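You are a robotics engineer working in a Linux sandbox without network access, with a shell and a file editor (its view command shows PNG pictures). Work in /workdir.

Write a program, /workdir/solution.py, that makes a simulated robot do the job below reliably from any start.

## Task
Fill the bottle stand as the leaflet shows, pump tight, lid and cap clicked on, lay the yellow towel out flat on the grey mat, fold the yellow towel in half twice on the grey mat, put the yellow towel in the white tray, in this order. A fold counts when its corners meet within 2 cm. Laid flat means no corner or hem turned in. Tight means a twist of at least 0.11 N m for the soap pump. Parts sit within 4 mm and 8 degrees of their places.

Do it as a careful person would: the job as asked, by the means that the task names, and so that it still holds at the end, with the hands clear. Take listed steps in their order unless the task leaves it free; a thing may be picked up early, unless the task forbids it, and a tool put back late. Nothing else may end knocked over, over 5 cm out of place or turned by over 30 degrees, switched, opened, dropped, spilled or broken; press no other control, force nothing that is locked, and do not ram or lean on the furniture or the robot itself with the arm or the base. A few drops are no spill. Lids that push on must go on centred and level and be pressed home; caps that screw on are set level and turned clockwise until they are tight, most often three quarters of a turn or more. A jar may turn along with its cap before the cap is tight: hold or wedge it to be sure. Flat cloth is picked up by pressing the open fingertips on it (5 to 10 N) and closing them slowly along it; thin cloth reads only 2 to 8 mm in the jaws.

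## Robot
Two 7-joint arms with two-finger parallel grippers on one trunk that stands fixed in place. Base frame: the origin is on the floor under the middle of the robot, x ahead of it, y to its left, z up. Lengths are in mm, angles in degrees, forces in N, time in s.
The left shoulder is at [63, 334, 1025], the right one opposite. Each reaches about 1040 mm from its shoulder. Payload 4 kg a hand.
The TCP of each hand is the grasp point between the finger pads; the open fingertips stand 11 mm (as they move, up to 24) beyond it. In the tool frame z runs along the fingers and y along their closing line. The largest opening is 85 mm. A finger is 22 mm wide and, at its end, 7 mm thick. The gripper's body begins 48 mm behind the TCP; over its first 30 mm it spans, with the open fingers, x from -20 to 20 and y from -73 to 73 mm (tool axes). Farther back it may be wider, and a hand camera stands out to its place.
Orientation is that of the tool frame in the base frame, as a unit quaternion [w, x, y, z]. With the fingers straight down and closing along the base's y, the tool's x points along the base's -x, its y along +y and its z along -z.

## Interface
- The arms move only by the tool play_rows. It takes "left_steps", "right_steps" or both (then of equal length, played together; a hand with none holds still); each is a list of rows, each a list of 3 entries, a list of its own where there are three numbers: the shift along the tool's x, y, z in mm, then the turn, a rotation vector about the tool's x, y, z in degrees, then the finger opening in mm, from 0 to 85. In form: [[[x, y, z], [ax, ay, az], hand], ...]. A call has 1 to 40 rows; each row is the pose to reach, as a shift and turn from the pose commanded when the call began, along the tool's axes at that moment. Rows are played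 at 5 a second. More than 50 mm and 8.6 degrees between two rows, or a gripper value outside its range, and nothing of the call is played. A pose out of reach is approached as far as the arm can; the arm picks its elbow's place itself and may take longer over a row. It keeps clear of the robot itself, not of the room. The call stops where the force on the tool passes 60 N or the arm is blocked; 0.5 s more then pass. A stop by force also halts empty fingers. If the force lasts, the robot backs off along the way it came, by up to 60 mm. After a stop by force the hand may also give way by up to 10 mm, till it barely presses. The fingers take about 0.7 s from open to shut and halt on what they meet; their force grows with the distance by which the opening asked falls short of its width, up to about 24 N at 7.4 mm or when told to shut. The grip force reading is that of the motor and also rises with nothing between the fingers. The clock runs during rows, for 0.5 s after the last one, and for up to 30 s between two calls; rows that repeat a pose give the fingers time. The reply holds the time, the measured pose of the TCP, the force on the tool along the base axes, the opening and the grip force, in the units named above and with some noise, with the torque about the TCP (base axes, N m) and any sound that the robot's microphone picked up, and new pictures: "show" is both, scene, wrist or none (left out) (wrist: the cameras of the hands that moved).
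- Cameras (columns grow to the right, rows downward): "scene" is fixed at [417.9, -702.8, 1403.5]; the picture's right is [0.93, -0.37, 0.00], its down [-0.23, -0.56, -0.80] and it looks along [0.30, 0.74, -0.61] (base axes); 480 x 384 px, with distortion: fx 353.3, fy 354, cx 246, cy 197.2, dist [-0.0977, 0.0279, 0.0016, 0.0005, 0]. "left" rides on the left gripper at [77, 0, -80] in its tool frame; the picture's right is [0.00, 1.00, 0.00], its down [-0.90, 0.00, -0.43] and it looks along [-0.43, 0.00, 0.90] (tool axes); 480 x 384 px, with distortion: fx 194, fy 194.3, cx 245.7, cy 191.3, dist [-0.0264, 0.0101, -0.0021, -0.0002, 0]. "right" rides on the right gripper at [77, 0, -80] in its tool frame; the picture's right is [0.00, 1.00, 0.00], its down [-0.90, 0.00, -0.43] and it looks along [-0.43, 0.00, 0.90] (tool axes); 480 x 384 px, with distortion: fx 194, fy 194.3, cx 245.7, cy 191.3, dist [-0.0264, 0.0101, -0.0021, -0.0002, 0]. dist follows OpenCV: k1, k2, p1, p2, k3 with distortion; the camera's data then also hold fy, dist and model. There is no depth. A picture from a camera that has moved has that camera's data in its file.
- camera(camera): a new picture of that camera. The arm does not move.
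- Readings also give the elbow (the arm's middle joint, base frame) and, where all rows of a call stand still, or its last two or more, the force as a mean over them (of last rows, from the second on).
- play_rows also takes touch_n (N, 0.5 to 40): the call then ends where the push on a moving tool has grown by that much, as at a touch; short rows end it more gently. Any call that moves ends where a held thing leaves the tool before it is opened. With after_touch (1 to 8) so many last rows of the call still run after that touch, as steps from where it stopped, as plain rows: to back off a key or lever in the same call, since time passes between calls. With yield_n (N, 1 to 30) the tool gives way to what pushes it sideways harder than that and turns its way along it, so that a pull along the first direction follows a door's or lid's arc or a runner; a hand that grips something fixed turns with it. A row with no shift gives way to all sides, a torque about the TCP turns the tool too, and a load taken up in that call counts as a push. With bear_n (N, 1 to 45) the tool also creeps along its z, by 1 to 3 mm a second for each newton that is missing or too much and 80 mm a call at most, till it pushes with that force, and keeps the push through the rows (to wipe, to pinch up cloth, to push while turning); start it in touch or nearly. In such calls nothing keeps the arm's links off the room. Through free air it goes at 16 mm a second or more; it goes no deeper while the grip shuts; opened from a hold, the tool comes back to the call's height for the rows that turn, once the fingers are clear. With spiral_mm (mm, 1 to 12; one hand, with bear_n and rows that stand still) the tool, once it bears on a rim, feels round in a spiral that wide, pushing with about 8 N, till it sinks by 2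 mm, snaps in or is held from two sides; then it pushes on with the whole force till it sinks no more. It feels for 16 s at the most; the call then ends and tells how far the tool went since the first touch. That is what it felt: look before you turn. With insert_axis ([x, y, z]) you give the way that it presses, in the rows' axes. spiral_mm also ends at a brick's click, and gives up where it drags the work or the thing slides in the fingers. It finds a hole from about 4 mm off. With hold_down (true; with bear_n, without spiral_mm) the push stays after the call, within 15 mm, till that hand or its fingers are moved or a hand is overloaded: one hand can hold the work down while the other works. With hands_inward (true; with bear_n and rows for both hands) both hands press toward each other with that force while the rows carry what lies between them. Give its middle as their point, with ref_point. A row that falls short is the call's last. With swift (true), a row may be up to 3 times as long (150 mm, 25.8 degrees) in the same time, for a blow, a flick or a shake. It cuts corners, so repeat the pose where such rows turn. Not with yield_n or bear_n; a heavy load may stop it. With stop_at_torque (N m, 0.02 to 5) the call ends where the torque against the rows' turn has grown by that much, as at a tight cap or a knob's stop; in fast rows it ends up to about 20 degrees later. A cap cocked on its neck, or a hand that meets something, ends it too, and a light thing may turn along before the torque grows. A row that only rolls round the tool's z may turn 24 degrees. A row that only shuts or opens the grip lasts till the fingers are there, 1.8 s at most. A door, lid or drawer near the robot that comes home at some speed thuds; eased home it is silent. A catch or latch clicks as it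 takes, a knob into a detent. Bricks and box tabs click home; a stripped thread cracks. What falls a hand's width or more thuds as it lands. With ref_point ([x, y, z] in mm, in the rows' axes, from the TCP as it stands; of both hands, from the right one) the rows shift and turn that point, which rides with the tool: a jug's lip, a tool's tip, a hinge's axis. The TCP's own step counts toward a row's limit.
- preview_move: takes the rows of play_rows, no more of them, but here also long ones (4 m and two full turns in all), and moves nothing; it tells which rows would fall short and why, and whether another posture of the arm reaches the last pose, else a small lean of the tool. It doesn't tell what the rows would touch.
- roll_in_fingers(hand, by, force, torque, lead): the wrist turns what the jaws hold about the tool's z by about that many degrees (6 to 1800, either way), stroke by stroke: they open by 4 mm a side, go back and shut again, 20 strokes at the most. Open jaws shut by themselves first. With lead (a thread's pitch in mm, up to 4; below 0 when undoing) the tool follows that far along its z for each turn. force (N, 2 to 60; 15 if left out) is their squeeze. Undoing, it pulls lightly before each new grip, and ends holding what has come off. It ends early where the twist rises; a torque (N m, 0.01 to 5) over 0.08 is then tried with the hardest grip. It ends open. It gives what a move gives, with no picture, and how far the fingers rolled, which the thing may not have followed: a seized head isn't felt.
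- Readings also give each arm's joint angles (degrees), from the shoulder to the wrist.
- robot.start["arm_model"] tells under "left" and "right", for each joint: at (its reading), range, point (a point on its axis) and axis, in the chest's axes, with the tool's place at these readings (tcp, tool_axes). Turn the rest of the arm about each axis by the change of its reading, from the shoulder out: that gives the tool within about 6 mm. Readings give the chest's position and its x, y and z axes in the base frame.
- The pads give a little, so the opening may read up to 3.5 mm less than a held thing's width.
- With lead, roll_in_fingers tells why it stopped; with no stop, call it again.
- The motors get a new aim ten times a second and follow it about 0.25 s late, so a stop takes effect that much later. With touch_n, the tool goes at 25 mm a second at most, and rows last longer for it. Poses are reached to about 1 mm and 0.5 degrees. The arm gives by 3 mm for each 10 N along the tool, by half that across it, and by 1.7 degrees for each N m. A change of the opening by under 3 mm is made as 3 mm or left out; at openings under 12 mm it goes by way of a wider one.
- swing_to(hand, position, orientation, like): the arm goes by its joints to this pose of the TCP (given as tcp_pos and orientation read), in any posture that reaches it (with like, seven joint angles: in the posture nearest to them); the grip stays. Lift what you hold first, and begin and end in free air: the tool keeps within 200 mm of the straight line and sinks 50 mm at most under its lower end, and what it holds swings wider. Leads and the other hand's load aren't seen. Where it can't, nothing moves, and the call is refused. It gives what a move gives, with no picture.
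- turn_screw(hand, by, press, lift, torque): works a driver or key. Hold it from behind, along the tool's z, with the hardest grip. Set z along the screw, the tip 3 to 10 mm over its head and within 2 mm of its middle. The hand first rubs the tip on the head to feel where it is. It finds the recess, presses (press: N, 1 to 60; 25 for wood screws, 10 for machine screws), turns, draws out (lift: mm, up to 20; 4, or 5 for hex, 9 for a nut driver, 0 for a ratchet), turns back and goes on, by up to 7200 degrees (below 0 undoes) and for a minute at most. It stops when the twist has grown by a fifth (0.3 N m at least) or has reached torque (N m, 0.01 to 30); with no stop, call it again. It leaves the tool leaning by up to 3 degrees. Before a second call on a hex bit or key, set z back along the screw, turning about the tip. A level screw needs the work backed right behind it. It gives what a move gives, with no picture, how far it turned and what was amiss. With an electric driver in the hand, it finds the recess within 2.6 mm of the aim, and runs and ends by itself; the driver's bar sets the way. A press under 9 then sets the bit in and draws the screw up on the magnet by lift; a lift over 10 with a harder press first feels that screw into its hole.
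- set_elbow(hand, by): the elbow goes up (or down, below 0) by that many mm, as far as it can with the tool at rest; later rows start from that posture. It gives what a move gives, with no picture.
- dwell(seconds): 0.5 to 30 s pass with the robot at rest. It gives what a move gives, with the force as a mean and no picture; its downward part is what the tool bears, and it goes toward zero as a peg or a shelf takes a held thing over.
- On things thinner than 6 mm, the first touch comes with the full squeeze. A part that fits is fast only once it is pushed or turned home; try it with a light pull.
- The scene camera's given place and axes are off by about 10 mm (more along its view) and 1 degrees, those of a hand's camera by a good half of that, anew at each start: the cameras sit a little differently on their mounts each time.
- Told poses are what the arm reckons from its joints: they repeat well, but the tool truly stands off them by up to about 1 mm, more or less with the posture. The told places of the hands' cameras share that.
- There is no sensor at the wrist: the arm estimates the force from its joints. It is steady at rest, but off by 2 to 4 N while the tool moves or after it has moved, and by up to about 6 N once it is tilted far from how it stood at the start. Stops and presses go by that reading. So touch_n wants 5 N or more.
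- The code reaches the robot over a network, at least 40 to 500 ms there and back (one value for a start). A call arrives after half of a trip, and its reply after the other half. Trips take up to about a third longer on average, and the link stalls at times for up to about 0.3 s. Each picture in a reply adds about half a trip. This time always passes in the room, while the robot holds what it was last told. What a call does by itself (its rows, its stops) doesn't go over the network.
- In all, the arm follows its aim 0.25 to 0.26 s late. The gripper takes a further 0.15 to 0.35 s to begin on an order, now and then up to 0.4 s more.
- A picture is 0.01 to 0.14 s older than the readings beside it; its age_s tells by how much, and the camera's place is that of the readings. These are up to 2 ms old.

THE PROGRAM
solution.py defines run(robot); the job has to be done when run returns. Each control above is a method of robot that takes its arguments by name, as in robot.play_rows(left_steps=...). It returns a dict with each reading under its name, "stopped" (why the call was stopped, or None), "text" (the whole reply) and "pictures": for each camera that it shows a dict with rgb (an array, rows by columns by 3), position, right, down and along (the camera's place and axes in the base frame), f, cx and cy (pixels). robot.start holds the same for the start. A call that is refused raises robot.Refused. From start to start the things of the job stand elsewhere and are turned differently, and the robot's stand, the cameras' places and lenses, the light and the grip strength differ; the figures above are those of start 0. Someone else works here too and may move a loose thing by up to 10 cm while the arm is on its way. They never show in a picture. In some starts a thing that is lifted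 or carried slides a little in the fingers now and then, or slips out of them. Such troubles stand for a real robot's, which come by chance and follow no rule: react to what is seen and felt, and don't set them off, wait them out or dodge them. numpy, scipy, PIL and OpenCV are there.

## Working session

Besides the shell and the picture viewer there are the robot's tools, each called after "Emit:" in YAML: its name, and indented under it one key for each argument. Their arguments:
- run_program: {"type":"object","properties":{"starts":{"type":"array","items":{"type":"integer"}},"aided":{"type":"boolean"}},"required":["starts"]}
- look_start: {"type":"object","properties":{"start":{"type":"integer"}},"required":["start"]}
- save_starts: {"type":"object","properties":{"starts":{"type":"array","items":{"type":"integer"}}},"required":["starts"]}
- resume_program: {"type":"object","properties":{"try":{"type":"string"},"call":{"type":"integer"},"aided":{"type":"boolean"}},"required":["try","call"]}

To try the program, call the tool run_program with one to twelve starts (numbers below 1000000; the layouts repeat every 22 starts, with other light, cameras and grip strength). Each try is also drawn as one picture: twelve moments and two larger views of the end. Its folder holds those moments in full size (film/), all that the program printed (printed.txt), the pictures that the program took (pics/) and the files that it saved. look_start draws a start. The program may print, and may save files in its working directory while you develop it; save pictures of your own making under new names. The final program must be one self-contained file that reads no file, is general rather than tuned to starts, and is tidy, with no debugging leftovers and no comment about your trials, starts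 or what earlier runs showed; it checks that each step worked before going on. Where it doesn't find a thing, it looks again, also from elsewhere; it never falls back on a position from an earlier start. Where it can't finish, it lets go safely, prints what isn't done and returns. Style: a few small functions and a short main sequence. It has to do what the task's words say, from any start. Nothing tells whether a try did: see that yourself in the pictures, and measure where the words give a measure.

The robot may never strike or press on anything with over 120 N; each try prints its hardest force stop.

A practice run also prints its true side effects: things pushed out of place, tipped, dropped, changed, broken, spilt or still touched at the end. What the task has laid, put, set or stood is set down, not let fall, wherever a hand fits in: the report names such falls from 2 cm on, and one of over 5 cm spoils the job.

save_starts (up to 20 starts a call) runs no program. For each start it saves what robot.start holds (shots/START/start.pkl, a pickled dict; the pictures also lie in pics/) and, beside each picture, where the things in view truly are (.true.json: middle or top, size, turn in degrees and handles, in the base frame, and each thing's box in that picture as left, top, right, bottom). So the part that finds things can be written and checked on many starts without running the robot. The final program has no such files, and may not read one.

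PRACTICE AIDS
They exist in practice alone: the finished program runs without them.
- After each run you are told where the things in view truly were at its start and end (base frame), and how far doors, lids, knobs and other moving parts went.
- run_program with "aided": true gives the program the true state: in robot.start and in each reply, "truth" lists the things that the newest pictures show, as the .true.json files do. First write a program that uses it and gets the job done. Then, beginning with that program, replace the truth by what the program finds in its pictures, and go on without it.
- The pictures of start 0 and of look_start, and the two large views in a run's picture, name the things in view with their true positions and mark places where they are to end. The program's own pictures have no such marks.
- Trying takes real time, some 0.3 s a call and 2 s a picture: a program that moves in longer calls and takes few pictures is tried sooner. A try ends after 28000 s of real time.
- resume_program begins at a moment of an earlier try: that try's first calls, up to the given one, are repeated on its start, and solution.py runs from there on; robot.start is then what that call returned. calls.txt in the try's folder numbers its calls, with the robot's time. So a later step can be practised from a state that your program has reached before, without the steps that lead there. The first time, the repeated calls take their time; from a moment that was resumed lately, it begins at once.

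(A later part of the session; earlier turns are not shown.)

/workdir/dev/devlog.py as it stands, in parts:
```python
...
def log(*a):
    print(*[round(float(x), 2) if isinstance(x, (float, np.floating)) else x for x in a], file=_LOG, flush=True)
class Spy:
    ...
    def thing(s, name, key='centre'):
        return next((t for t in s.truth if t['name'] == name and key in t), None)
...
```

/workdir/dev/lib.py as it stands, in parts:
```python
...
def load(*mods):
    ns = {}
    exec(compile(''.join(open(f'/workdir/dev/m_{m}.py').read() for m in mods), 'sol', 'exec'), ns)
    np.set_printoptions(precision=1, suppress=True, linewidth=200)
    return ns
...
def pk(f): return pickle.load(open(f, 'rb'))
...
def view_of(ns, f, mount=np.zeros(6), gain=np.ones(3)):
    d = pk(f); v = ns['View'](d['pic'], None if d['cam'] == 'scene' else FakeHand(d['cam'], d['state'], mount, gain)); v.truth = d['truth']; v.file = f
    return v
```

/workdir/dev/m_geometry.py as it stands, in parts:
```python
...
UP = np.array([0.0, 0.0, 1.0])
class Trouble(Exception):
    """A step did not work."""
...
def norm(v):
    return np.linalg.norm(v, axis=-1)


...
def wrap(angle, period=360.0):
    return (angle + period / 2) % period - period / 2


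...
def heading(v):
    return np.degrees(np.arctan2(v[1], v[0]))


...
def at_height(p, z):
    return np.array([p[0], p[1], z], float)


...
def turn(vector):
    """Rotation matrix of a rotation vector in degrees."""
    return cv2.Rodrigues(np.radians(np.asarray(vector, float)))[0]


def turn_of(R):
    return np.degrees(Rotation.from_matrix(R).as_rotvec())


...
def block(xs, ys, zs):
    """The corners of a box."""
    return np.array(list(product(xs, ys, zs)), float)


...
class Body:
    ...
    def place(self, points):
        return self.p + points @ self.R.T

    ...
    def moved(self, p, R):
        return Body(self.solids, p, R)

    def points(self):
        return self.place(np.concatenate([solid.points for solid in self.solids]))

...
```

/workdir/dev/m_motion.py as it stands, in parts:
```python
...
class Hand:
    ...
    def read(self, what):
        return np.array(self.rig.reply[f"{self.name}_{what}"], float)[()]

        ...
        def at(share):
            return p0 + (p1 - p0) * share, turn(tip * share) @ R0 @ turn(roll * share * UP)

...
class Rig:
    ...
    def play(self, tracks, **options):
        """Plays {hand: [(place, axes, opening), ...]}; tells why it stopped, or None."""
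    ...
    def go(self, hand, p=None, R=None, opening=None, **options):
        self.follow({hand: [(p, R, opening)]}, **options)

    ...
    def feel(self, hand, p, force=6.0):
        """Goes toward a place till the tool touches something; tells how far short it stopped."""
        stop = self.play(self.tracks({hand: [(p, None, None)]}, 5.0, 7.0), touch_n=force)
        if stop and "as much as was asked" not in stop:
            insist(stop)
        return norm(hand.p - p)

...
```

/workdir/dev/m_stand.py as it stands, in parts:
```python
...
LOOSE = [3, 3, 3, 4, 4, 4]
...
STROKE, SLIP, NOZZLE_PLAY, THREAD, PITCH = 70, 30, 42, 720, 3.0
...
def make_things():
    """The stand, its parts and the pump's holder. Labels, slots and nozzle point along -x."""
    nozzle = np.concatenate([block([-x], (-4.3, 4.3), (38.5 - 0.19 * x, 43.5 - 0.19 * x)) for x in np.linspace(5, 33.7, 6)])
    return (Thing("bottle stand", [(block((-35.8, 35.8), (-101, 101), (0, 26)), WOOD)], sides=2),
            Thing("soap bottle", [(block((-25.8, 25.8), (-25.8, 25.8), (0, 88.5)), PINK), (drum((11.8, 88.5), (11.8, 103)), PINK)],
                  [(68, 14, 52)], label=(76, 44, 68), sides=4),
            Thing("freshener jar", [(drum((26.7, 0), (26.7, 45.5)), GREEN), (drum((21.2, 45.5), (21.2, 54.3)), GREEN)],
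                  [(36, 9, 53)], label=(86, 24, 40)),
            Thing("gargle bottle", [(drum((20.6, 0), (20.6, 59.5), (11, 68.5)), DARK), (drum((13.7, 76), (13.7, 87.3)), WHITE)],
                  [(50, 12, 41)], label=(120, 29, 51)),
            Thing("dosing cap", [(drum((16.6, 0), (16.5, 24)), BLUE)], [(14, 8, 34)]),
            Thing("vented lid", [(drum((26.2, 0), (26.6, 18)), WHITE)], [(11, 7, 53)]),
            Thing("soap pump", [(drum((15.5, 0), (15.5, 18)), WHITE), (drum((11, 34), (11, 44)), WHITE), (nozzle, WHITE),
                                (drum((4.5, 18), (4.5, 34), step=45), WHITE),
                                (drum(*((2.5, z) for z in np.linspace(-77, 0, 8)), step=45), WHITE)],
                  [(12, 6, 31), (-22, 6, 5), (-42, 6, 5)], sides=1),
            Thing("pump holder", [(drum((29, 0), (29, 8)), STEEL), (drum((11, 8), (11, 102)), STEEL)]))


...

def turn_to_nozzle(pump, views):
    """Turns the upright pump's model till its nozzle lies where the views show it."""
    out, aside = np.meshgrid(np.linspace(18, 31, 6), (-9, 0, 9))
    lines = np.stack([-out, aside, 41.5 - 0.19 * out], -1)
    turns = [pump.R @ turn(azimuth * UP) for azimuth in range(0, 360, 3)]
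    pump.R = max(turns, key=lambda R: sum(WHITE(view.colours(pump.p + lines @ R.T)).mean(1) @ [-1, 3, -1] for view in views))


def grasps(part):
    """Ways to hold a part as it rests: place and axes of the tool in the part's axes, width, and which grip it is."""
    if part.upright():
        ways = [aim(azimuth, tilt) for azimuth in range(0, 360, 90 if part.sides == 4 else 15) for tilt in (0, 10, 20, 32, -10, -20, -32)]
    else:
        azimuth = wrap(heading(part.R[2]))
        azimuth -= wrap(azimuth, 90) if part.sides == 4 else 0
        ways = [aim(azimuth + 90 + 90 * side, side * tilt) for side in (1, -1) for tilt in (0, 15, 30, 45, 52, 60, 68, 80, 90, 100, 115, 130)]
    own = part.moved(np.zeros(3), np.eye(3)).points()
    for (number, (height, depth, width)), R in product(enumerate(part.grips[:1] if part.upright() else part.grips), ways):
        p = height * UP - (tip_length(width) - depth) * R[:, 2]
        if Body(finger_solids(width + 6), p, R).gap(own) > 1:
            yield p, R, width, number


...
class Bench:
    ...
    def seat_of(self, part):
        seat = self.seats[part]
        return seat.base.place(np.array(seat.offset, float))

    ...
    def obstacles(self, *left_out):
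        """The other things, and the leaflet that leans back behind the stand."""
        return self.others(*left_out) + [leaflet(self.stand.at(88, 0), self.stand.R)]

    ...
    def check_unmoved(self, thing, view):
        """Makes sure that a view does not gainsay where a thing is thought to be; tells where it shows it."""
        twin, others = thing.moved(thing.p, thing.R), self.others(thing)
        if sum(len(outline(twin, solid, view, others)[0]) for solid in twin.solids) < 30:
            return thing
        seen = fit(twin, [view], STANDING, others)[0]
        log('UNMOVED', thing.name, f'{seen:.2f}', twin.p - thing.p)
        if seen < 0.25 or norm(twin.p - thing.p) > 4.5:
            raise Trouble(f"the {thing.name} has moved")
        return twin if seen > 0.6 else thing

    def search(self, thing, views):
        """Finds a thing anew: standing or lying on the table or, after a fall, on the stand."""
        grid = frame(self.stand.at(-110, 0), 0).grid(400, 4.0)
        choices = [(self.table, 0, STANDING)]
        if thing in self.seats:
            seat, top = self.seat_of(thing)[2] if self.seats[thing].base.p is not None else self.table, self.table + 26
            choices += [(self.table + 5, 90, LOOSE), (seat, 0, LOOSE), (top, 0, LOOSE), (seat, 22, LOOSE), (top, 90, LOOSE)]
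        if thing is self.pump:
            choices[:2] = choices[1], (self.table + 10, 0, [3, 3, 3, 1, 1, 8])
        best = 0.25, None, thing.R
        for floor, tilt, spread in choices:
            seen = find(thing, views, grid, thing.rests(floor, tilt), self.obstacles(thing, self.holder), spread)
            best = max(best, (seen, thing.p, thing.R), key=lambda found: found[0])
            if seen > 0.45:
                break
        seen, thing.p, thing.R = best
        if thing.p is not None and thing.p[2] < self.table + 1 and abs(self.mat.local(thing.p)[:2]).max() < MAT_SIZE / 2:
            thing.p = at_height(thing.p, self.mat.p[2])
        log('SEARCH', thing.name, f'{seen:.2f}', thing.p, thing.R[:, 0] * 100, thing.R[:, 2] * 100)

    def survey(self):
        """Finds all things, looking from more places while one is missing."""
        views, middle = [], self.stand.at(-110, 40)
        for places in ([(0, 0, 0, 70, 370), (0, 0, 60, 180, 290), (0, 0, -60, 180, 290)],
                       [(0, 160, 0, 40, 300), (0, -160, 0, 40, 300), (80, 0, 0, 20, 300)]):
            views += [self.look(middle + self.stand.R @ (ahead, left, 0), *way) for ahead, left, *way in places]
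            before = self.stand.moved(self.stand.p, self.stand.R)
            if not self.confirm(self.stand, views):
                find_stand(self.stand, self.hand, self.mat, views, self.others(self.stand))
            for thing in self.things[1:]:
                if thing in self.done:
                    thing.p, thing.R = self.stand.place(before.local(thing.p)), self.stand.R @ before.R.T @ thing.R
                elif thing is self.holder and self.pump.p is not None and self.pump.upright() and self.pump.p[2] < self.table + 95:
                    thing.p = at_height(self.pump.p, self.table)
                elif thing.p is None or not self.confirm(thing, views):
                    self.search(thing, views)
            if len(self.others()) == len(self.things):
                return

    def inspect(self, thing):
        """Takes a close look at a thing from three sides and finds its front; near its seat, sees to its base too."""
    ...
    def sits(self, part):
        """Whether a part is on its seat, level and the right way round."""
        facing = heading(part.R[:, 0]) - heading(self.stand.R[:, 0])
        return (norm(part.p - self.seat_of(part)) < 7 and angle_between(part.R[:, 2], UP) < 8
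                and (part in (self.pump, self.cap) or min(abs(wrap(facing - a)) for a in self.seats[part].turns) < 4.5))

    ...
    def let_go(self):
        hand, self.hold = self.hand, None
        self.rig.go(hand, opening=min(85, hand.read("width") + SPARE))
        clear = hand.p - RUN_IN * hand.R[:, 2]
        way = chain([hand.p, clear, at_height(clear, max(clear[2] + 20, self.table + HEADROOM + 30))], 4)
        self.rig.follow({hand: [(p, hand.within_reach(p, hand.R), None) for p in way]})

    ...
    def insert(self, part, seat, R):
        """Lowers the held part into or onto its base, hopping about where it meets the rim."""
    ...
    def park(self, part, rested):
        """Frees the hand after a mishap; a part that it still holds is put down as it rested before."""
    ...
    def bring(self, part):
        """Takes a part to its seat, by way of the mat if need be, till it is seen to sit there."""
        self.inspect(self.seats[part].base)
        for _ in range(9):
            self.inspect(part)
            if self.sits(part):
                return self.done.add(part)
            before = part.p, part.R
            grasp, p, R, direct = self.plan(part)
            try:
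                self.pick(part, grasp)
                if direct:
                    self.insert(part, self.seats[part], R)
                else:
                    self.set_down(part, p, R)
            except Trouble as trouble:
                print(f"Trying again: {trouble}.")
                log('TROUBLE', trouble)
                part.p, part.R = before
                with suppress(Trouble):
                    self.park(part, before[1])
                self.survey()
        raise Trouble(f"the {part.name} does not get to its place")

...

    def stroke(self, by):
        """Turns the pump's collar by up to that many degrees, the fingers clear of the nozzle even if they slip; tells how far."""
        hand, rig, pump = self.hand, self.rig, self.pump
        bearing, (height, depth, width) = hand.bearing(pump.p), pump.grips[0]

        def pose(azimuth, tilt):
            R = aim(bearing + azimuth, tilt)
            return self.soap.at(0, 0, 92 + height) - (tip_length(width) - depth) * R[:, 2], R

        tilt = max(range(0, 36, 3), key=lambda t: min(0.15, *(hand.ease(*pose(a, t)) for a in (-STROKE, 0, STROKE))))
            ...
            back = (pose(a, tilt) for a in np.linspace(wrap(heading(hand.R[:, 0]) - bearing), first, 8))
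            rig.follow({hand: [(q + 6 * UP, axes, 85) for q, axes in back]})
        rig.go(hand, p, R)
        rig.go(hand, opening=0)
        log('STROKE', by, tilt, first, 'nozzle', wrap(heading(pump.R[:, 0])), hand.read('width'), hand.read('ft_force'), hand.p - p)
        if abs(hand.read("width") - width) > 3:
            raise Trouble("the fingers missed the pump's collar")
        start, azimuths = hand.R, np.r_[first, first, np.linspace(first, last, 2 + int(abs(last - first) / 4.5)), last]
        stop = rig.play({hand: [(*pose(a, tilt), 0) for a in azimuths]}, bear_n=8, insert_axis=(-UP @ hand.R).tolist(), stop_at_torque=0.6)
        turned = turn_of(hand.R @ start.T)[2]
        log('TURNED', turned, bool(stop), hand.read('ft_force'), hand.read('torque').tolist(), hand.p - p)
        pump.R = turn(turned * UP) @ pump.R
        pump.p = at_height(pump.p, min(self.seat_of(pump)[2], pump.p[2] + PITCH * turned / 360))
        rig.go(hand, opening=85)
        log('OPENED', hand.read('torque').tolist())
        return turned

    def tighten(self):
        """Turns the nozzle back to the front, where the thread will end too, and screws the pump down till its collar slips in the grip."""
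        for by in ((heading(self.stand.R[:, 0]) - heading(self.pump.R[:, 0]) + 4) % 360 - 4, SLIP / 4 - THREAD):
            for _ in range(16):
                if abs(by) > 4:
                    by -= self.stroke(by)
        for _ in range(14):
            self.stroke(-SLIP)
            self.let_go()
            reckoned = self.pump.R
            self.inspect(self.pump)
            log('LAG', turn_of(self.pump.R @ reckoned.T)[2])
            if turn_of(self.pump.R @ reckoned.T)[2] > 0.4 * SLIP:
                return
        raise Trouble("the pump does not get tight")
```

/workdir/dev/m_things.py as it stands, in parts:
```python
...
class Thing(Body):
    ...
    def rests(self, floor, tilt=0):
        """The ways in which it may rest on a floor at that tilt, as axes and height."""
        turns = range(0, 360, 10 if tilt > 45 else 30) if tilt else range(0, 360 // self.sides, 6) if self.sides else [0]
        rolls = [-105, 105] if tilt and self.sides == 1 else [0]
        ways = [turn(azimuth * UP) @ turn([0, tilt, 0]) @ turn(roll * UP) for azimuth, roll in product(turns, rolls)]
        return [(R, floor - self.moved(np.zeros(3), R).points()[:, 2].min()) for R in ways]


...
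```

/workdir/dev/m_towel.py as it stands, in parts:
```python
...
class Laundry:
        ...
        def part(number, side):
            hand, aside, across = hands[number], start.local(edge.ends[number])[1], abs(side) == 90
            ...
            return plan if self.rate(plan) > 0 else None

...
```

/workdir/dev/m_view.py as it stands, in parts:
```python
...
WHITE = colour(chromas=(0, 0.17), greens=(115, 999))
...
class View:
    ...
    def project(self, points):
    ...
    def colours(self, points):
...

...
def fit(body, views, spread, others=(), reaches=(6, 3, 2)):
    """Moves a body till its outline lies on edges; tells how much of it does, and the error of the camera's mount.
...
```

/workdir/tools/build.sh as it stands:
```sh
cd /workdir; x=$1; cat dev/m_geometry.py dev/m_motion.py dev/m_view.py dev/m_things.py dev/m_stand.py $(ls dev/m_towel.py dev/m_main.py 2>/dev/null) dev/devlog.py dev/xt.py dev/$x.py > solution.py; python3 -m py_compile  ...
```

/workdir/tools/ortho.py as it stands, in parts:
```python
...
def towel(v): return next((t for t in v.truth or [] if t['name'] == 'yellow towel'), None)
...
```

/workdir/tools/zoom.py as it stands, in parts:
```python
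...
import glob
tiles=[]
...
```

View /workdir/viz/a.png

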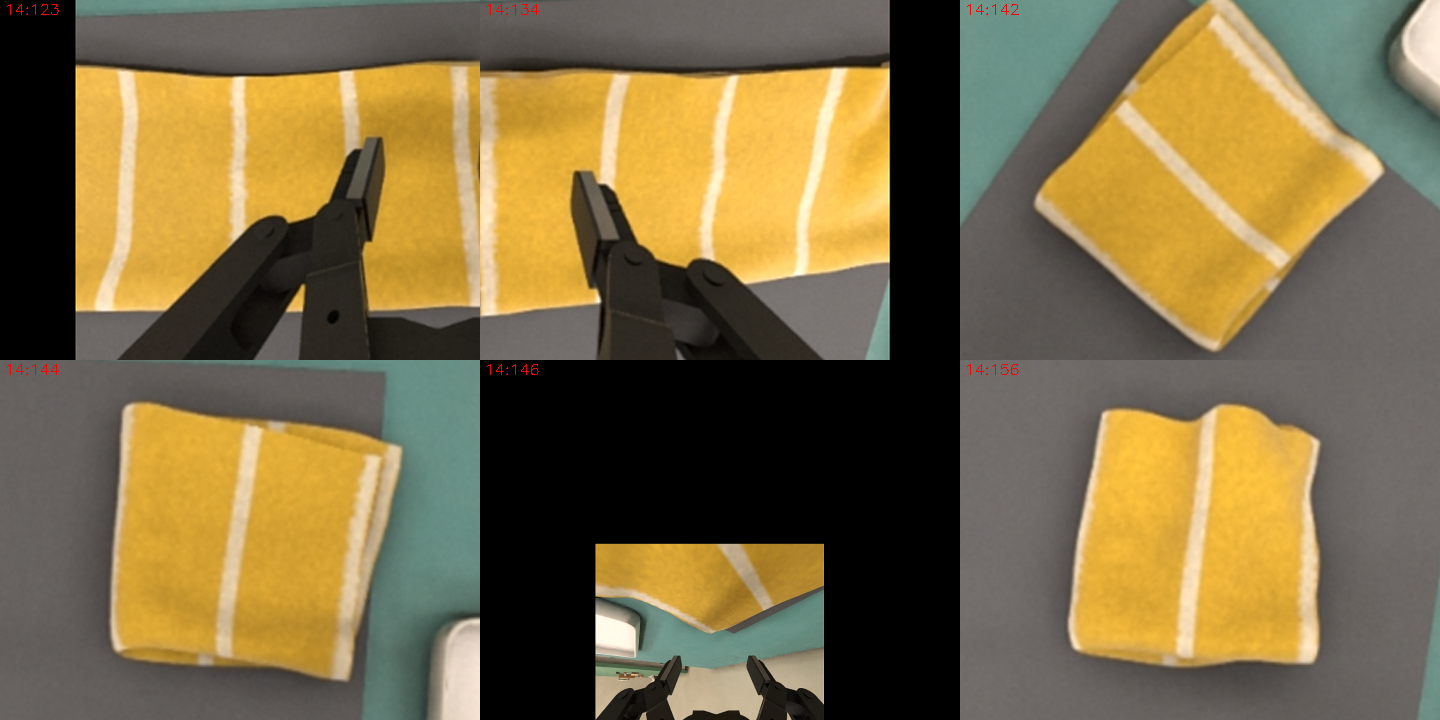

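```bash
cd /workdir
grep -h "^SEARCH" runs/01[5-9]_*/log.txt runs/020_*/log.txt | sed -E 's/^SEARCH ([a-z]+ [a-z]+) ([0-9.]+).*/\1 \2/' | sort | awk '{k=$1" "$2; a[k]=a[k]" "$3} END{for(k in a) print k":"a[k]}' | cut -c1-420; cat dev/lib.py; grep -h "^CONFIRM" runs/01[6-9]_*/log.txt runs/020_*/log.txt | sed -E 's/^CONFIRM ([a-z]+ [a-z]+) ([0-9.]+).*/\1 \2/' | sort | awk '{k=$1" "$2; n[k]++; if($3<0.5) a[k]=a[k]" "$3} END{for(k in n) print k, n[k]":"a[k]}' | cut -c1-300
```

```text
freshener jar: 0.36 0.46 0.46 0.71 0.74 0.75 0.77 0.79 0.79 0.80 0.81 0.82 0.83 0.83 0.83 0.84 0.86 0.88 0.89 0.89 0.90 0.93
dosing cap: 0.60 0.85 0.86 0.86 0.87 0.88 0.89 0.90 0.90 0.90 0.91 0.91 0.92 0.92 0.92 0.93 0.93 0.97 0.98
bottle stand: 0.25 0.25 0.27 0.27 0.29 0.30 0.31 0.40 0.48 0.50 0.51 0.52 0.53 0.54 0.54 0.55 0.61 0.63 0.64 0.64 0.64
soap pump: 0.57 0.58 0.61 0.62 0.62 0.67 0.68 0.69 0.71 0.73 0.73 0.74 0.74 0.75 0.75 0.77 0.77 0.79 0.81 0.82
pump holder: 0.68 0.68 0.69 0.70 0.71 0.73 0.74 0.74 0.74 0.75 0.75 0.77
gargle bottle: 0.53 0.53 0.62 0.65 0.65 0.66 0.66 0.67 0.68 0.68 0.71 0.72 0.74 0.74 0.76 0.78 0.79
soap bottle: 0.25 0.25 0.25 0.25 0.25 0.25 0.25 0.25 0.59 0.63 0.65 0.65 0.65 0.69 0.71 0.71 0.72 0.81 0.81 0.82 0.83 0.83 0.83 0.84 0.86 0.86
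vented lid: 0.47 0.66 0.67 0.68 0.69 0.70 0.74 0.77 0.77 0.77 0.78 0.78 0.79 0.80 0.80 0.82 0.82 0.83
import glob, json, pickle, sys, os, types
import numpy as np
from scipy.spatial.transform import Rotation
def load(*mods):
    ns = {}
    exec(compile(''.join(open(f'/workdir/dev/m_{m}.py').read() for m in mods), 'sol', 'exec'), ns)
    np.set_printoptions(precision=1, suppress=True, linewidth=200)
    return ns
def shot(n):
    s = pickle.load(open(f'/workdir/shots/{n}/start.pkl', 'rb'))
    T = {}
    for cam in ('scene', 'left', 'right'):
        for t in json.load(open(f'/workdir/shots/{n}/pics/000_{cam}.true.json'))['things']:
            T.setdefault(t['name'], {}).update(t)
    return s, T
def pics(run):
    out = {}
    for l in open(f'/workdir/runs/{run}/log.txt'):
        if l.startswith('PIC'):
            _, n, cam, tag = l.rstrip().split(' ', 3)
            out[cam, tag] = f'/workdir/runs/{run}/v/{int(n):03d}_{cam}.pkl'
    return out
def pk(f): return pickle.load(open(f, 'rb'))
class FakeHand:
    def __init__(s, name, state, mount=np.zeros(6), gain=np.ones(3)): s.name, s.state, s.mount, s.gain = name, state, mount, gain
    def read(s, w): return np.array(s.state[f'{s.name}_{w}'], float)
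    def pose(s): return s.read('tcp_pos'), Rotation.from_quat(np.roll(s.read('orientation'), -1)).as_matrix()
def view_of(ns, f, mount=np.zeros(6), gain=np.ones(3)):
    d = pk(f); v = ns['View'](d['pic'], None if d['cam'] == 'scene' else FakeHand(d['cam'], d['state'], mount, gain)); v.truth = d['truth']; v.file = f
    return v
freshener jar 58: 0.00 0.00 0.00 0.00 0.00 0.00 0.03 0.04 0.05 0.05 0.05 0.05 0.08 0.08 0.10 0.10 0.15 0.19 0.20 0.32 0.34 0.34
dosing cap 62: 0.00 0.00
bottle stand 130: 0.07 0.07 0.08 0.08 0.10 0.11 0.13 0.30 0.31 0.34 0.35 0.38 0.38 0.39 0.43
soap pump 60: 0.04 0.06 0.07 0.07 0.44 0.48
pump holder 30:
gargle bottle 54: 0.49
soap bottle 63: 0.00 0.01 0.44
vented lid 81: 0.00 0.09 0.11 0.38 0.38 0.38 0.39 0.39 0.40 0.41 0.43 0.44 0.48 0.49
```

```bash
cd /workdir; cat > tools/nozzle.py <<'E'
import sys,re,glob; sys.path.insert(0,'/workdir/dev')
from lib import *
ns=load('geometry','motion','view','things','stand'); ns['log']=lambda *a:None
globals().update({k:v for k,v in ns.items() if not k.startswith('__')})
errs=[]
for run in sorted(glob.glob('runs/018_*')+glob.glob('runs/020_start[126]*')+glob.glob('runs/02[1-9]_*')):
    cams=[]; n=0
    for l in open(run+'/log.txt'):
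        m=re.match(r'#(\d+) .* camera',l)
        if m: cams.append(int(m.group(1)))
        m=re.match(r'TRUTH inspect soap pump err \[(.*?)\] yaw (\S+) true \[(.*?)\] (\S+) (\S+)',l)
        if m and float(m.group(5))==0:
            fs=[glob.glob(f'{run}/v/{c:03d}_*.pkl')[0] for c in cams[-3:]]
            views=[view_of(ns,f,pk(f)['mount'],pk(f)['gain']) for f in fs]
            pump=make_things()[6]; yaw=float(m.group(4))+90
            pump.R=turn(yaw*UP); q=pump.moved(np.zeros(3),np.eye(3)).points(); c=(q.min(0)+q.max(0))/2
            pump.p=np.array(eval(m.group(3)))-pump.R@c
            pump.R=turn((yaw+100)*UP)
            fit(pump,views,LOOSE); turn_to_nozzle(pump,views); e1=wrap(heading(pump.R[:,0])-yaw)
            s=fit(pump,views,[1,1,1,0.01,0.01,5],reaches=(4,2,2))[0]; e2=wrap(heading(pump.R[:,0])-yaw)
            print(run[5:],m.group(2),f'{e1:.1f} {e2:.1f} {s:.2f}',end=' | '); errs.append((float(m.group(2)),e1,e2))
print(); errs=np.array(errs); print(np.median(abs(errs),0),np.sort(abs(errs),0)[-3:])
E
python3 tools/nozzle.py
```

```text
018_start4 -3.49 0.9 -1.5 0.54 | 018_start4 3.64 2.4 7.2 0.54 | 018_start4 2.18 3.3 7.5 0.47 | 018_start5 -1.12 -0.4 -10.1 0.45 | 018_start6 7.02 10.6 9.3 0.68 | 018_start6 2.91 3.4 7.1 0.59 | 018_start6 2.58 2.1 -8.0 0.52 | 018_start9 -1.37 0.1 -1.2 0.55 | 018_start9 1.04 1.9 -0.7 0.47 | 020_start12 1.33 1.5 7.5 0.56 | 020_start12 -1.77 -1.1 -7.5 0.48 | 020_start12 0.15 0.5 8.1 0.49 | 020_start21 1.95 3.9 6.4 0.63 | 020_start21 4.37 5.1 8.3 0.55 | 020_start21 -1.15 4.0 7.5 0.55 | 020_start21 2.41 2.3 7.0 0.53 | 020_start6 8.3 9.0 10.5 0.64 | 020_start6 2.87 1.4 2.0 0.55 | 
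[2.3 2.2 7.5] [[ 4.4  5.1  9.3]
 [ 7.   9.  10.1]
 [ 8.3 10.6 10.5]]
```

```bash
cd /workdir; python3 - <<'E'
import re
s=open('dev/m_stand.py').read()
old=s[s.index('def turn_to_nozzle'):s.index('def grasps')]
new='''def turn_to_nozzle(pump, views):
    """Turns the upright pump's model till its nozzle lies where the views show it."""
    out, aside = np.meshgrid(np.linspace(18, 31, 6), np.arange(-9, 10, 1.5))
    lines, weights = np.stack([-out, aside, 41.5 - 0.19 * out], -1), np.cos(np.radians(18 * aside[:, 0])) + 0.35
    for step in (6, 1):
        turns = [pump.R @ turn(azimuth * UP) for azimuth in step * np.arange(-30, 30)]
        pump.R = max(turns, key=lambda R: sum(WHITE(view.colours(pump.p + lines @ R.T)).mean(1) @ weights for view in views))


'''
s=s.replace(old,new); open('dev/m_stand.py','w').write(s)
E
python3 tools/nozzle.py | sed -e 's/[0-9]*_start//g'
```

```text
4 -3.49 -2.1 -1.8 0.55 | 4 3.64 5.4 7.2 0.54 | 4 2.18 3.3 7.5 0.47 | 5 -1.12 -8.4 -9.2 0.44 | 6 7.02 10.6 9.3 0.68 | 6 2.91 2.4 7.2 0.60 | 6 2.58 3.1 6.9 0.50 | 9 -1.37 -0.9 -1.3 0.55 | 9 1.04 -0.1 -0.7 0.47 | 12 1.33 3.5 7.5 0.56 | 12 -1.77 1.9 8.6 0.51 | 12 0.15 2.5 8.1 0.47 | 21 1.95 5.9 6.4 0.63 | 21 4.37 6.1 8.4 0.55 | 21 -1.15 3.0 7.5 0.55 | 21 2.41 3.3 6.9 0.54 | 6 8.3 11.0 10.8 0.63 | 6 2.87 0.4 1.9 0.55 | 
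[2.3 3.2 7.4] [[ 4.4  8.4  9.2]
 [ 7.  10.6  9.3]
 [ 8.3 11.  10.8]]
```

```bash
cd /workdir; cat > /tmp/nz.py <<'E'
import sys,re,glob; sys.path.insert(0,'/workdir/dev')
from lib import *
ns=load('geometry','motion','view','things','stand'); ns['log']=lambda *a:None
globals().update({k:v for k,v in ns.items() if not k.startswith('__')})
rows=[]
for run,idx in (('runs/020_start21',0),('runs/020_start21',1),('runs/020_start12',1)):
    cams=[]; n=0
    for l in open(run+'/log.txt'):
        m=re.match(r'#(\d+) .* camera',l)
        if m: cams.append(int(m.group(1)))
        m=re.match(r'TRUTH inspect soap pump err \[(.*?)\] yaw (\S+) true \[(.*?)\] (\S+) (\S+)',l)
        if m and float(m.group(5))==0:
            n+=1
            if n-1!=idx: continue
            fs=[glob.glob(f'{run}/v/{c:03d}_*.pkl')[0] for c in cams[-3:]]
            views=[view_of(ns,f,pk(f)['mount'],pk(f)['gain']) for f in fs]
            pump=make_things()[6]; yaw=float(m.group(4))+90
            pump.R=turn(yaw*UP); q=pump.moved(np.zeros(3),np.eye(3)).points(); c=(q.min(0)+q.max(0))/2
            pump.p=np.array(eval(m.group(3)))-pump.R@c
            row=[]
            for v in views:
                px=v.project(pump.at(0,0,30)); k=4.5
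                M=np.array([[k,0,180-px[0]*k],[0,k,150-px[1]*k]]); im=cv2.warpAffine(v.rgb[...,::-1].clip(0,255).astype(np.uint8),M,(360,300),flags=cv2.INTER_CUBIC)
                for s in pump.solids[:3]:
                    cv2.polylines(im,[cv2.convexHull((v.project(pump.place(s.points))*k+M[:,2]).astype(np.int32))],True,(0,0,255),1)
                row.append(im)
            rows.append(np.hstack(row))
cv2.imwrite('viz/a.png',np.vstack(rows))
E
python3 /tmp/nz.py
```

```text
(no output)
```

View /workdir/viz/a.png

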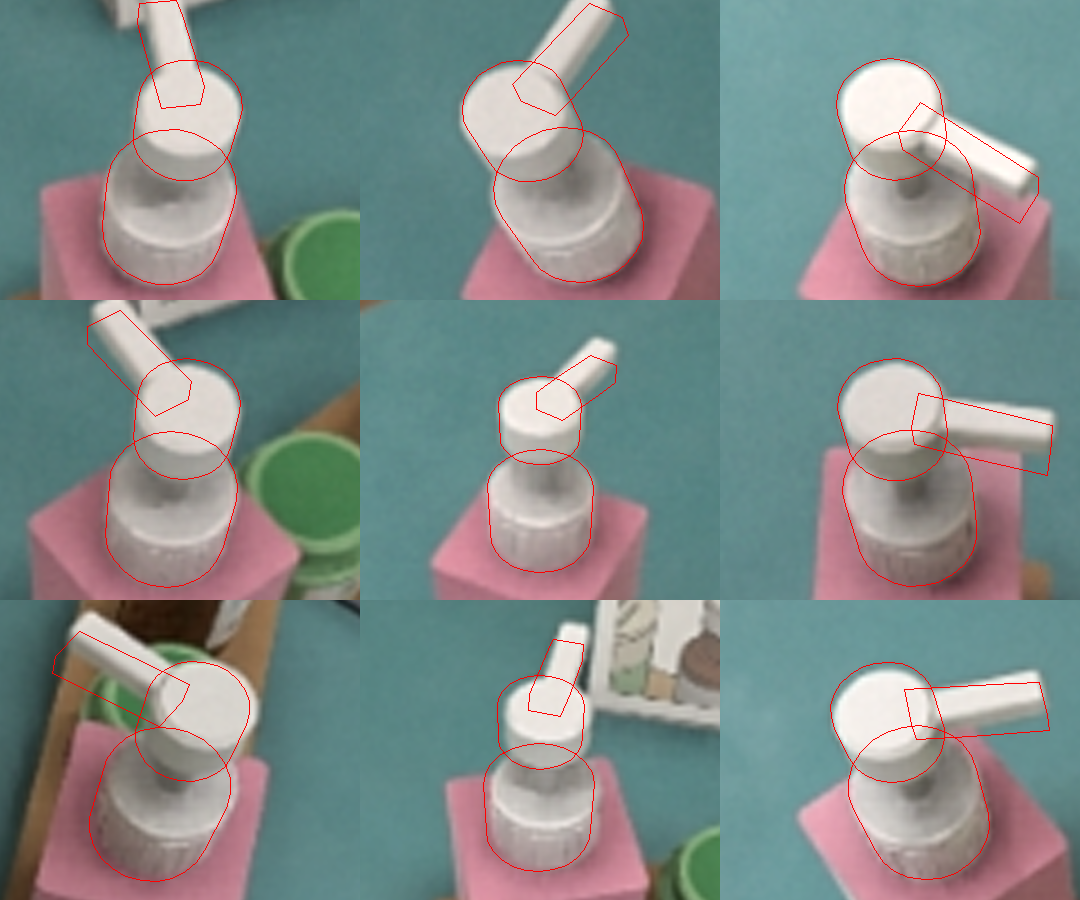

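```bash
cd /workdir; cp dev/m_stand.py /tmp/ms.py; for par in "3.2 36.5 42" "3.2 37.5 43" "3.5 37 42"; do set -- $par; python3 - $1 $2 $3 <<'E'
import sys
w,a,b=sys.argv[1:]
s=open('/tmp/ms.py').read()
i=s.index('    nozzle = np.concatenate'); j=s.index('\n',i)
s=s[:i]+f'    nozzle = block(np.linspace(-33.7, -5, 6), (-{w}, {w}), ({a}, {b}))'+s[j:]
s=s.replace('np.stack([-out, aside, 41.5 - 0.19 * out], -1), np.cos(np.radians(18 * aside[:, 0])) + 0.35',f'np.stack([-out, aside, np.full_like(out, {(float(a)+float(b))/2+0.5})], -1), np.cos(np.radians(20 * aside[:, 0])) + 0.35')
open('dev/m_stand.py','w').write(s)
E
python3 tools/nozzle.py | sed -e 's/[0-9]*_start//g'; done
```

```text
4 -3.49 -0.3 -0.3 0.63 | 4 3.64 1.8 3.0 0.58 | 4 2.18 1.3 3.1 0.49 | 5 -1.12 0.5 -2.0 0.48 | 6 7.02 2.5 2.8 0.70 | 6 2.91 -0.9 -0.4 0.65 | 6 2.58 -1.1 -0.9 0.57 | 9 -1.37 1.1 0.4 0.58 | 9 1.04 0.7 1.3 0.59 | 12 1.33 0.3 2.0 0.59 | 12 -1.77 1.0 1.7 0.54 | 12 0.15 0.1 0.9 0.59 | 21 1.95 3.4 2.1 0.65 | 21 4.37 1.3 2.4 0.58 | 21 -1.15 1.0 1.5 0.61 | 21 2.41 0.8 2.1 0.60 | 6 8.3 1.4 2.6 0.69 | 6 2.87 -0.1 -0.4 0.62 | 
[2.3 1.  1.8] [[4.4 1.8 2.8]
 [7.  2.5 3. ]
 [8.3 3.4 3.1]]
4 -3.49 -0.1 -0.5 0.66 | 4 3.64 1.0 1.5 0.62 | 4 2.18 -0.1 1.8 0.53 | 5 -1.12 -2.4 -2.2 0.57 | 6 7.02 -0.4 0.5 0.73 | 6 2.91 -1.9 -0.3 0.68 | 6 2.58 0.3 -0.9 0.62 | 9 -1.37 0.4 0.3 0.69 | 9 1.04 0.4 0.8 0.62 | 12 1.33 2.2 1.7 0.65 | 12 -1.77 -0.1 1.6 0.64 | 12 0.15 0.2 0.6 0.66 | 21 1.95 0.6 0.5 0.67 | 21 4.37 2.8 1.2 0.59 | 21 -1.15 -0.5 0.6 0.62 | 21 2.41 1.3 0.2 0.63 | 6 8.3 -1.0 0.7 0.71 | 6 2.87 -2.0 -0.2 0.65 | 
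[2.3 0.5 0.6] [[4.4 2.2 1.7]
 [7.  2.4 1.8]
 [8.3 2.8 2.2]]
4 -3.49 -0.8 -0.2 0.63 | 4 3.64 1.6 2.4 0.58 | 4 2.18 0.5 2.7 0.48 | 5 -1.12 -2.7 -2.1 0.52 | 6 7.02 1.3 2.0 0.71 | 6 2.91 0.1 -0.4 0.66 | 6 2.58 -0.5 -1.0 0.57 | 9 -1.37 0.7 0.4 0.61 | 9 1.04 0.4 0.8 0.59 | 12 1.33 1.9 1.8 0.60 | 12 -1.77 0.9 1.7 0.55 | 12 0.15 0.0 0.6 0.62 | 21 1.95 3.7 1.5 0.65 | 21 4.37 0.8 2.4 0.59 | 21 -1.15 0.8 1.5 0.62 | 21 2.41 0.7 1.7 0.61 | 6 8.3 0.4 2.0 0.69 | 6 2.87 -0.5 -0.3 0.59 | 
[2.3 0.7 1.6] [[4.4 1.9 2.4]
 [7.  2.7 2.4]
 [8.3 3.7 2.7]]
```

```bash
cd /workdir; python3 - <<'E'
s=open('/tmp/ms.py').read()
def rep(a,b):
    global s
    assert s.count(a)==1,(a,s.count(a)); s=s.replace(a,b)
i=s.index('    nozzle = np.concatenate'); j=s.index('\n',i)
s=s[:i]+'    nozzle = block(np.linspace(-33.7, -5, 6), (-3.2, 3.2), (37.5, 43))'+s[j:]
rep(s[s.index('def turn_to_nozzle'):s.index('def grasps')],'''def turn_to_nozzle(pump, views):
    """Turns the upright pump's model till its nozzle lies where the views show it."""
    out, aside = np.meshgrid(np.linspace(18, 31, 6), (-8, -1.5, 1.5, 8))
    lines = np.stack([-out, aside, np.full_like(out, 41)], -1)
    turns = [pump.R @ turn(azimuth * UP) for azimuth in range(0, 360, 3)]
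    pump.R = max(turns, key=lambda R: sum(WHITE(view.colours(pump.p + lines @ R.T)).mean(1) @ [-2, 3, 3, -2] for view in views))
    fit(pump, views, [1, 1, 1, 0.01, 0.01, 5], reaches=(4, 2, 2))


''')
rep('def search(self, thing, views):\n        """Finds a thing anew: standing or lying on the table or, after a fall, on the stand."""',
    'def search(self, thing, views, least):\n        """Finds a thing anew by at least that share of its outline: standing or lying on the table or, after a fall, on the stand."""')
rep('best = 0.25, None, thing.R\n','best, others = (least, None, thing.R), self.obstacles(thing, thing is self.pump and self.holder)\n')
rep('thing.rests(floor, tilt), self.obstacles(thing, self.holder), spread)','thing.rests(floor, tilt), others, spread)')
rep('            if seen > 0.45:\n                break\n        seen, thing.p','            if seen > 0.5:\n                break\n        seen, thing.p')
rep('''        for places in ([(0, 0, 0, 70, 370), (0, 0, 60, 180, 290), (0, 0, -60, 180, 290)],
                       [(0, 160, 0, 40, 300), (0, -160, 0, 40, 300), (80, 0, 0, 20, 300)]):''',
'''        for least, places in ((0.5, [(0, 0, 0, 70, 370), (0, 0, 60, 180, 290), (0, 0, -60, 180, 290)]),
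                              (0.28, [(0, 160, 0, 40, 300), (0, -160, 0, 40, 300), (80, 0, 0, 20, 300)])):''')
rep('self.search(thing, views)','self.search(thing, views, least)')
rep('''                    self.park(part, before[1])
                self.survey()''','''                    self.park(part, before[1])
                part.p = None
                self.survey()''')
rep('''        if seen < 0.25 or norm(twin.p - thing.p) > 4.5:
            raise Trouble(f"the {thing.name} has moved")
        return twin if seen > 0.6 else thing''','''        if seen < 0.25 or norm(twin.p - thing.p) > 6.5:
            raise Trouble(f"the {thing.name} has moved")
        return twin if seen > 0.6 and norm(twin.p - thing.p) < 3.5 else thing''')
rep('''    def stroke(self, by):
        """Turns the pump's collar by up to that many degrees, the fingers clear of the nozzle even if they slip; tells how far."""''',
'''    def stroke(self, by, lifted=False):
        """Turns the pump's collar by up to that many degrees, the fingers clear of the nozzle even if they slip; tells how far."""''')
rep('''        stop = rig.play({hand: [(*pose(a, tilt), 0) for a in azimuths]}, bear_n=8, insert_axis=(-UP @ hand.R).tolist(), stop_at_torque=0.6)
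''','''        if lifted:
            rig.go(hand, p + 12 * UP, step=4)
            log('LIFTED', hand.read('ft_force'), hand.read('width'))
            stop = rig.play({hand: [(q + 12 * UP, axes, 0) for q, axes in (pose(a, tilt) for a in azimuths)]}, stop_at_torque=0.6)
            rig.feel(hand, hand.p - 18 * UP)
        else:
            stop = rig.play({hand: [(*pose(a, tilt), 0) for a in azimuths]}, bear_n=8, insert_axis=(-UP @ hand.R).tolist(), stop_at_torque=0.6)
''')
rep('''        pump.p = at_height(pump.p, min(self.seat_of(pump)[2], pump.p[2] + PITCH * turned / 360))
''','''        pump.p = pump.p + (0 if lifted else PITCH * turned / 360) * UP
''')
rep(s[s.index('    def tighten(self):'):],'''    def turn_pump(self, by, lifted=False):
        """Turns the pump stroke by stroke and looks at it; tells how far it lags behind the fingers."""
        for _ in range(16):
            if abs(by) > 2.5:
                by -= self.stroke(by, lifted)
        self.let_go()
        reckoned = self.pump.R
        self.inspect(self.pump)
        log('LAG', turn_of(self.pump.R @ reckoned.T)[2], self.pump.p - self.seat_of(self.pump))
        return turn_of(self.pump.R @ reckoned.T)[2]

    def tighten(self):
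        """Sets the nozzle to the front, where the thread will end too, and screws the pump down till its collar slips in the grip."""
        for _ in range(4):
            askew = wrap(heading(self.stand.R[:, 0]) - heading(self.pump.R[:, 0]))
            if abs(askew) < 4:
                break
            self.turn_pump(askew, lifted=True)
            if not self.sits(self.pump):
                self.bring(self.pump)
        for by in [THREAD + 0.75 * SLIP] + [SLIP] * 14:
            if self.turn_pump(-by) > 0.4 * SLIP and self.pump.p[2] < self.seat_of(self.pump)[2] - 3:
                return
        raise Trouble("the pump does not get tight")
''')
open('dev/m_stand.py','w').write(s)
E
python3 tools/nozzle.py | tail -4; grep -h "LAG" runs/018_*/log.txt | head -3; grep -hE "CONFIRM soap pump" runs/020_start12/log.txt | tail -3
```

```text
018_start4 -3.49 -0.5 -0.5 0.66 | 018_start4 3.64 1.6 1.6 0.62 | 018_start4 2.18 1.9 1.9 0.52 | 018_start5 -1.12 -2.2 -2.2 0.56 | 018_start6 7.02 0.5 0.5 0.73 | 018_start6 2.91 -0.3 -0.3 0.68 | 018_start6 2.58 -0.9 -1.0 0.62 | 018_start9 -1.37 0.3 0.3 0.70 | 018_start9 1.04 0.8 0.8 0.63 | 020_start12 1.33 1.7 1.6 0.65 | 020_start12 -1.77 1.6 1.6 0.63 | 020_start12 0.15 0.6 0.6 0.66 | 020_start21 1.95 0.5 0.5 0.67 | 020_start21 4.37 1.2 1.1 0.59 | 020_start21 -1.15 0.6 0.6 0.62 | 020_start21 2.41 0.2 0.2 0.63 | 020_start6 8.3 0.7 0.7 0.71 | 020_start6 2.87 -0.2 -0.2 0.64 | 
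[2.3 0.7 0.7] [[4.4 1.7 1.6]
 [7.  1.9 1.9]
 [8.3 2.2 2.2]]
CONFIRM soap pump 0.73 [ 0.  -1.2 -0.1] [ 0.4 -0.6 12.5]
CONFIRM soap pump 0.48 [ 4.2 -2.8  0.3] [ 1.4 -0.8  3.4]
CONFIRM soap pump 0.54 [ 0.3 -0.7 -0. ] [ -0.6   1.4 -11.1]
```

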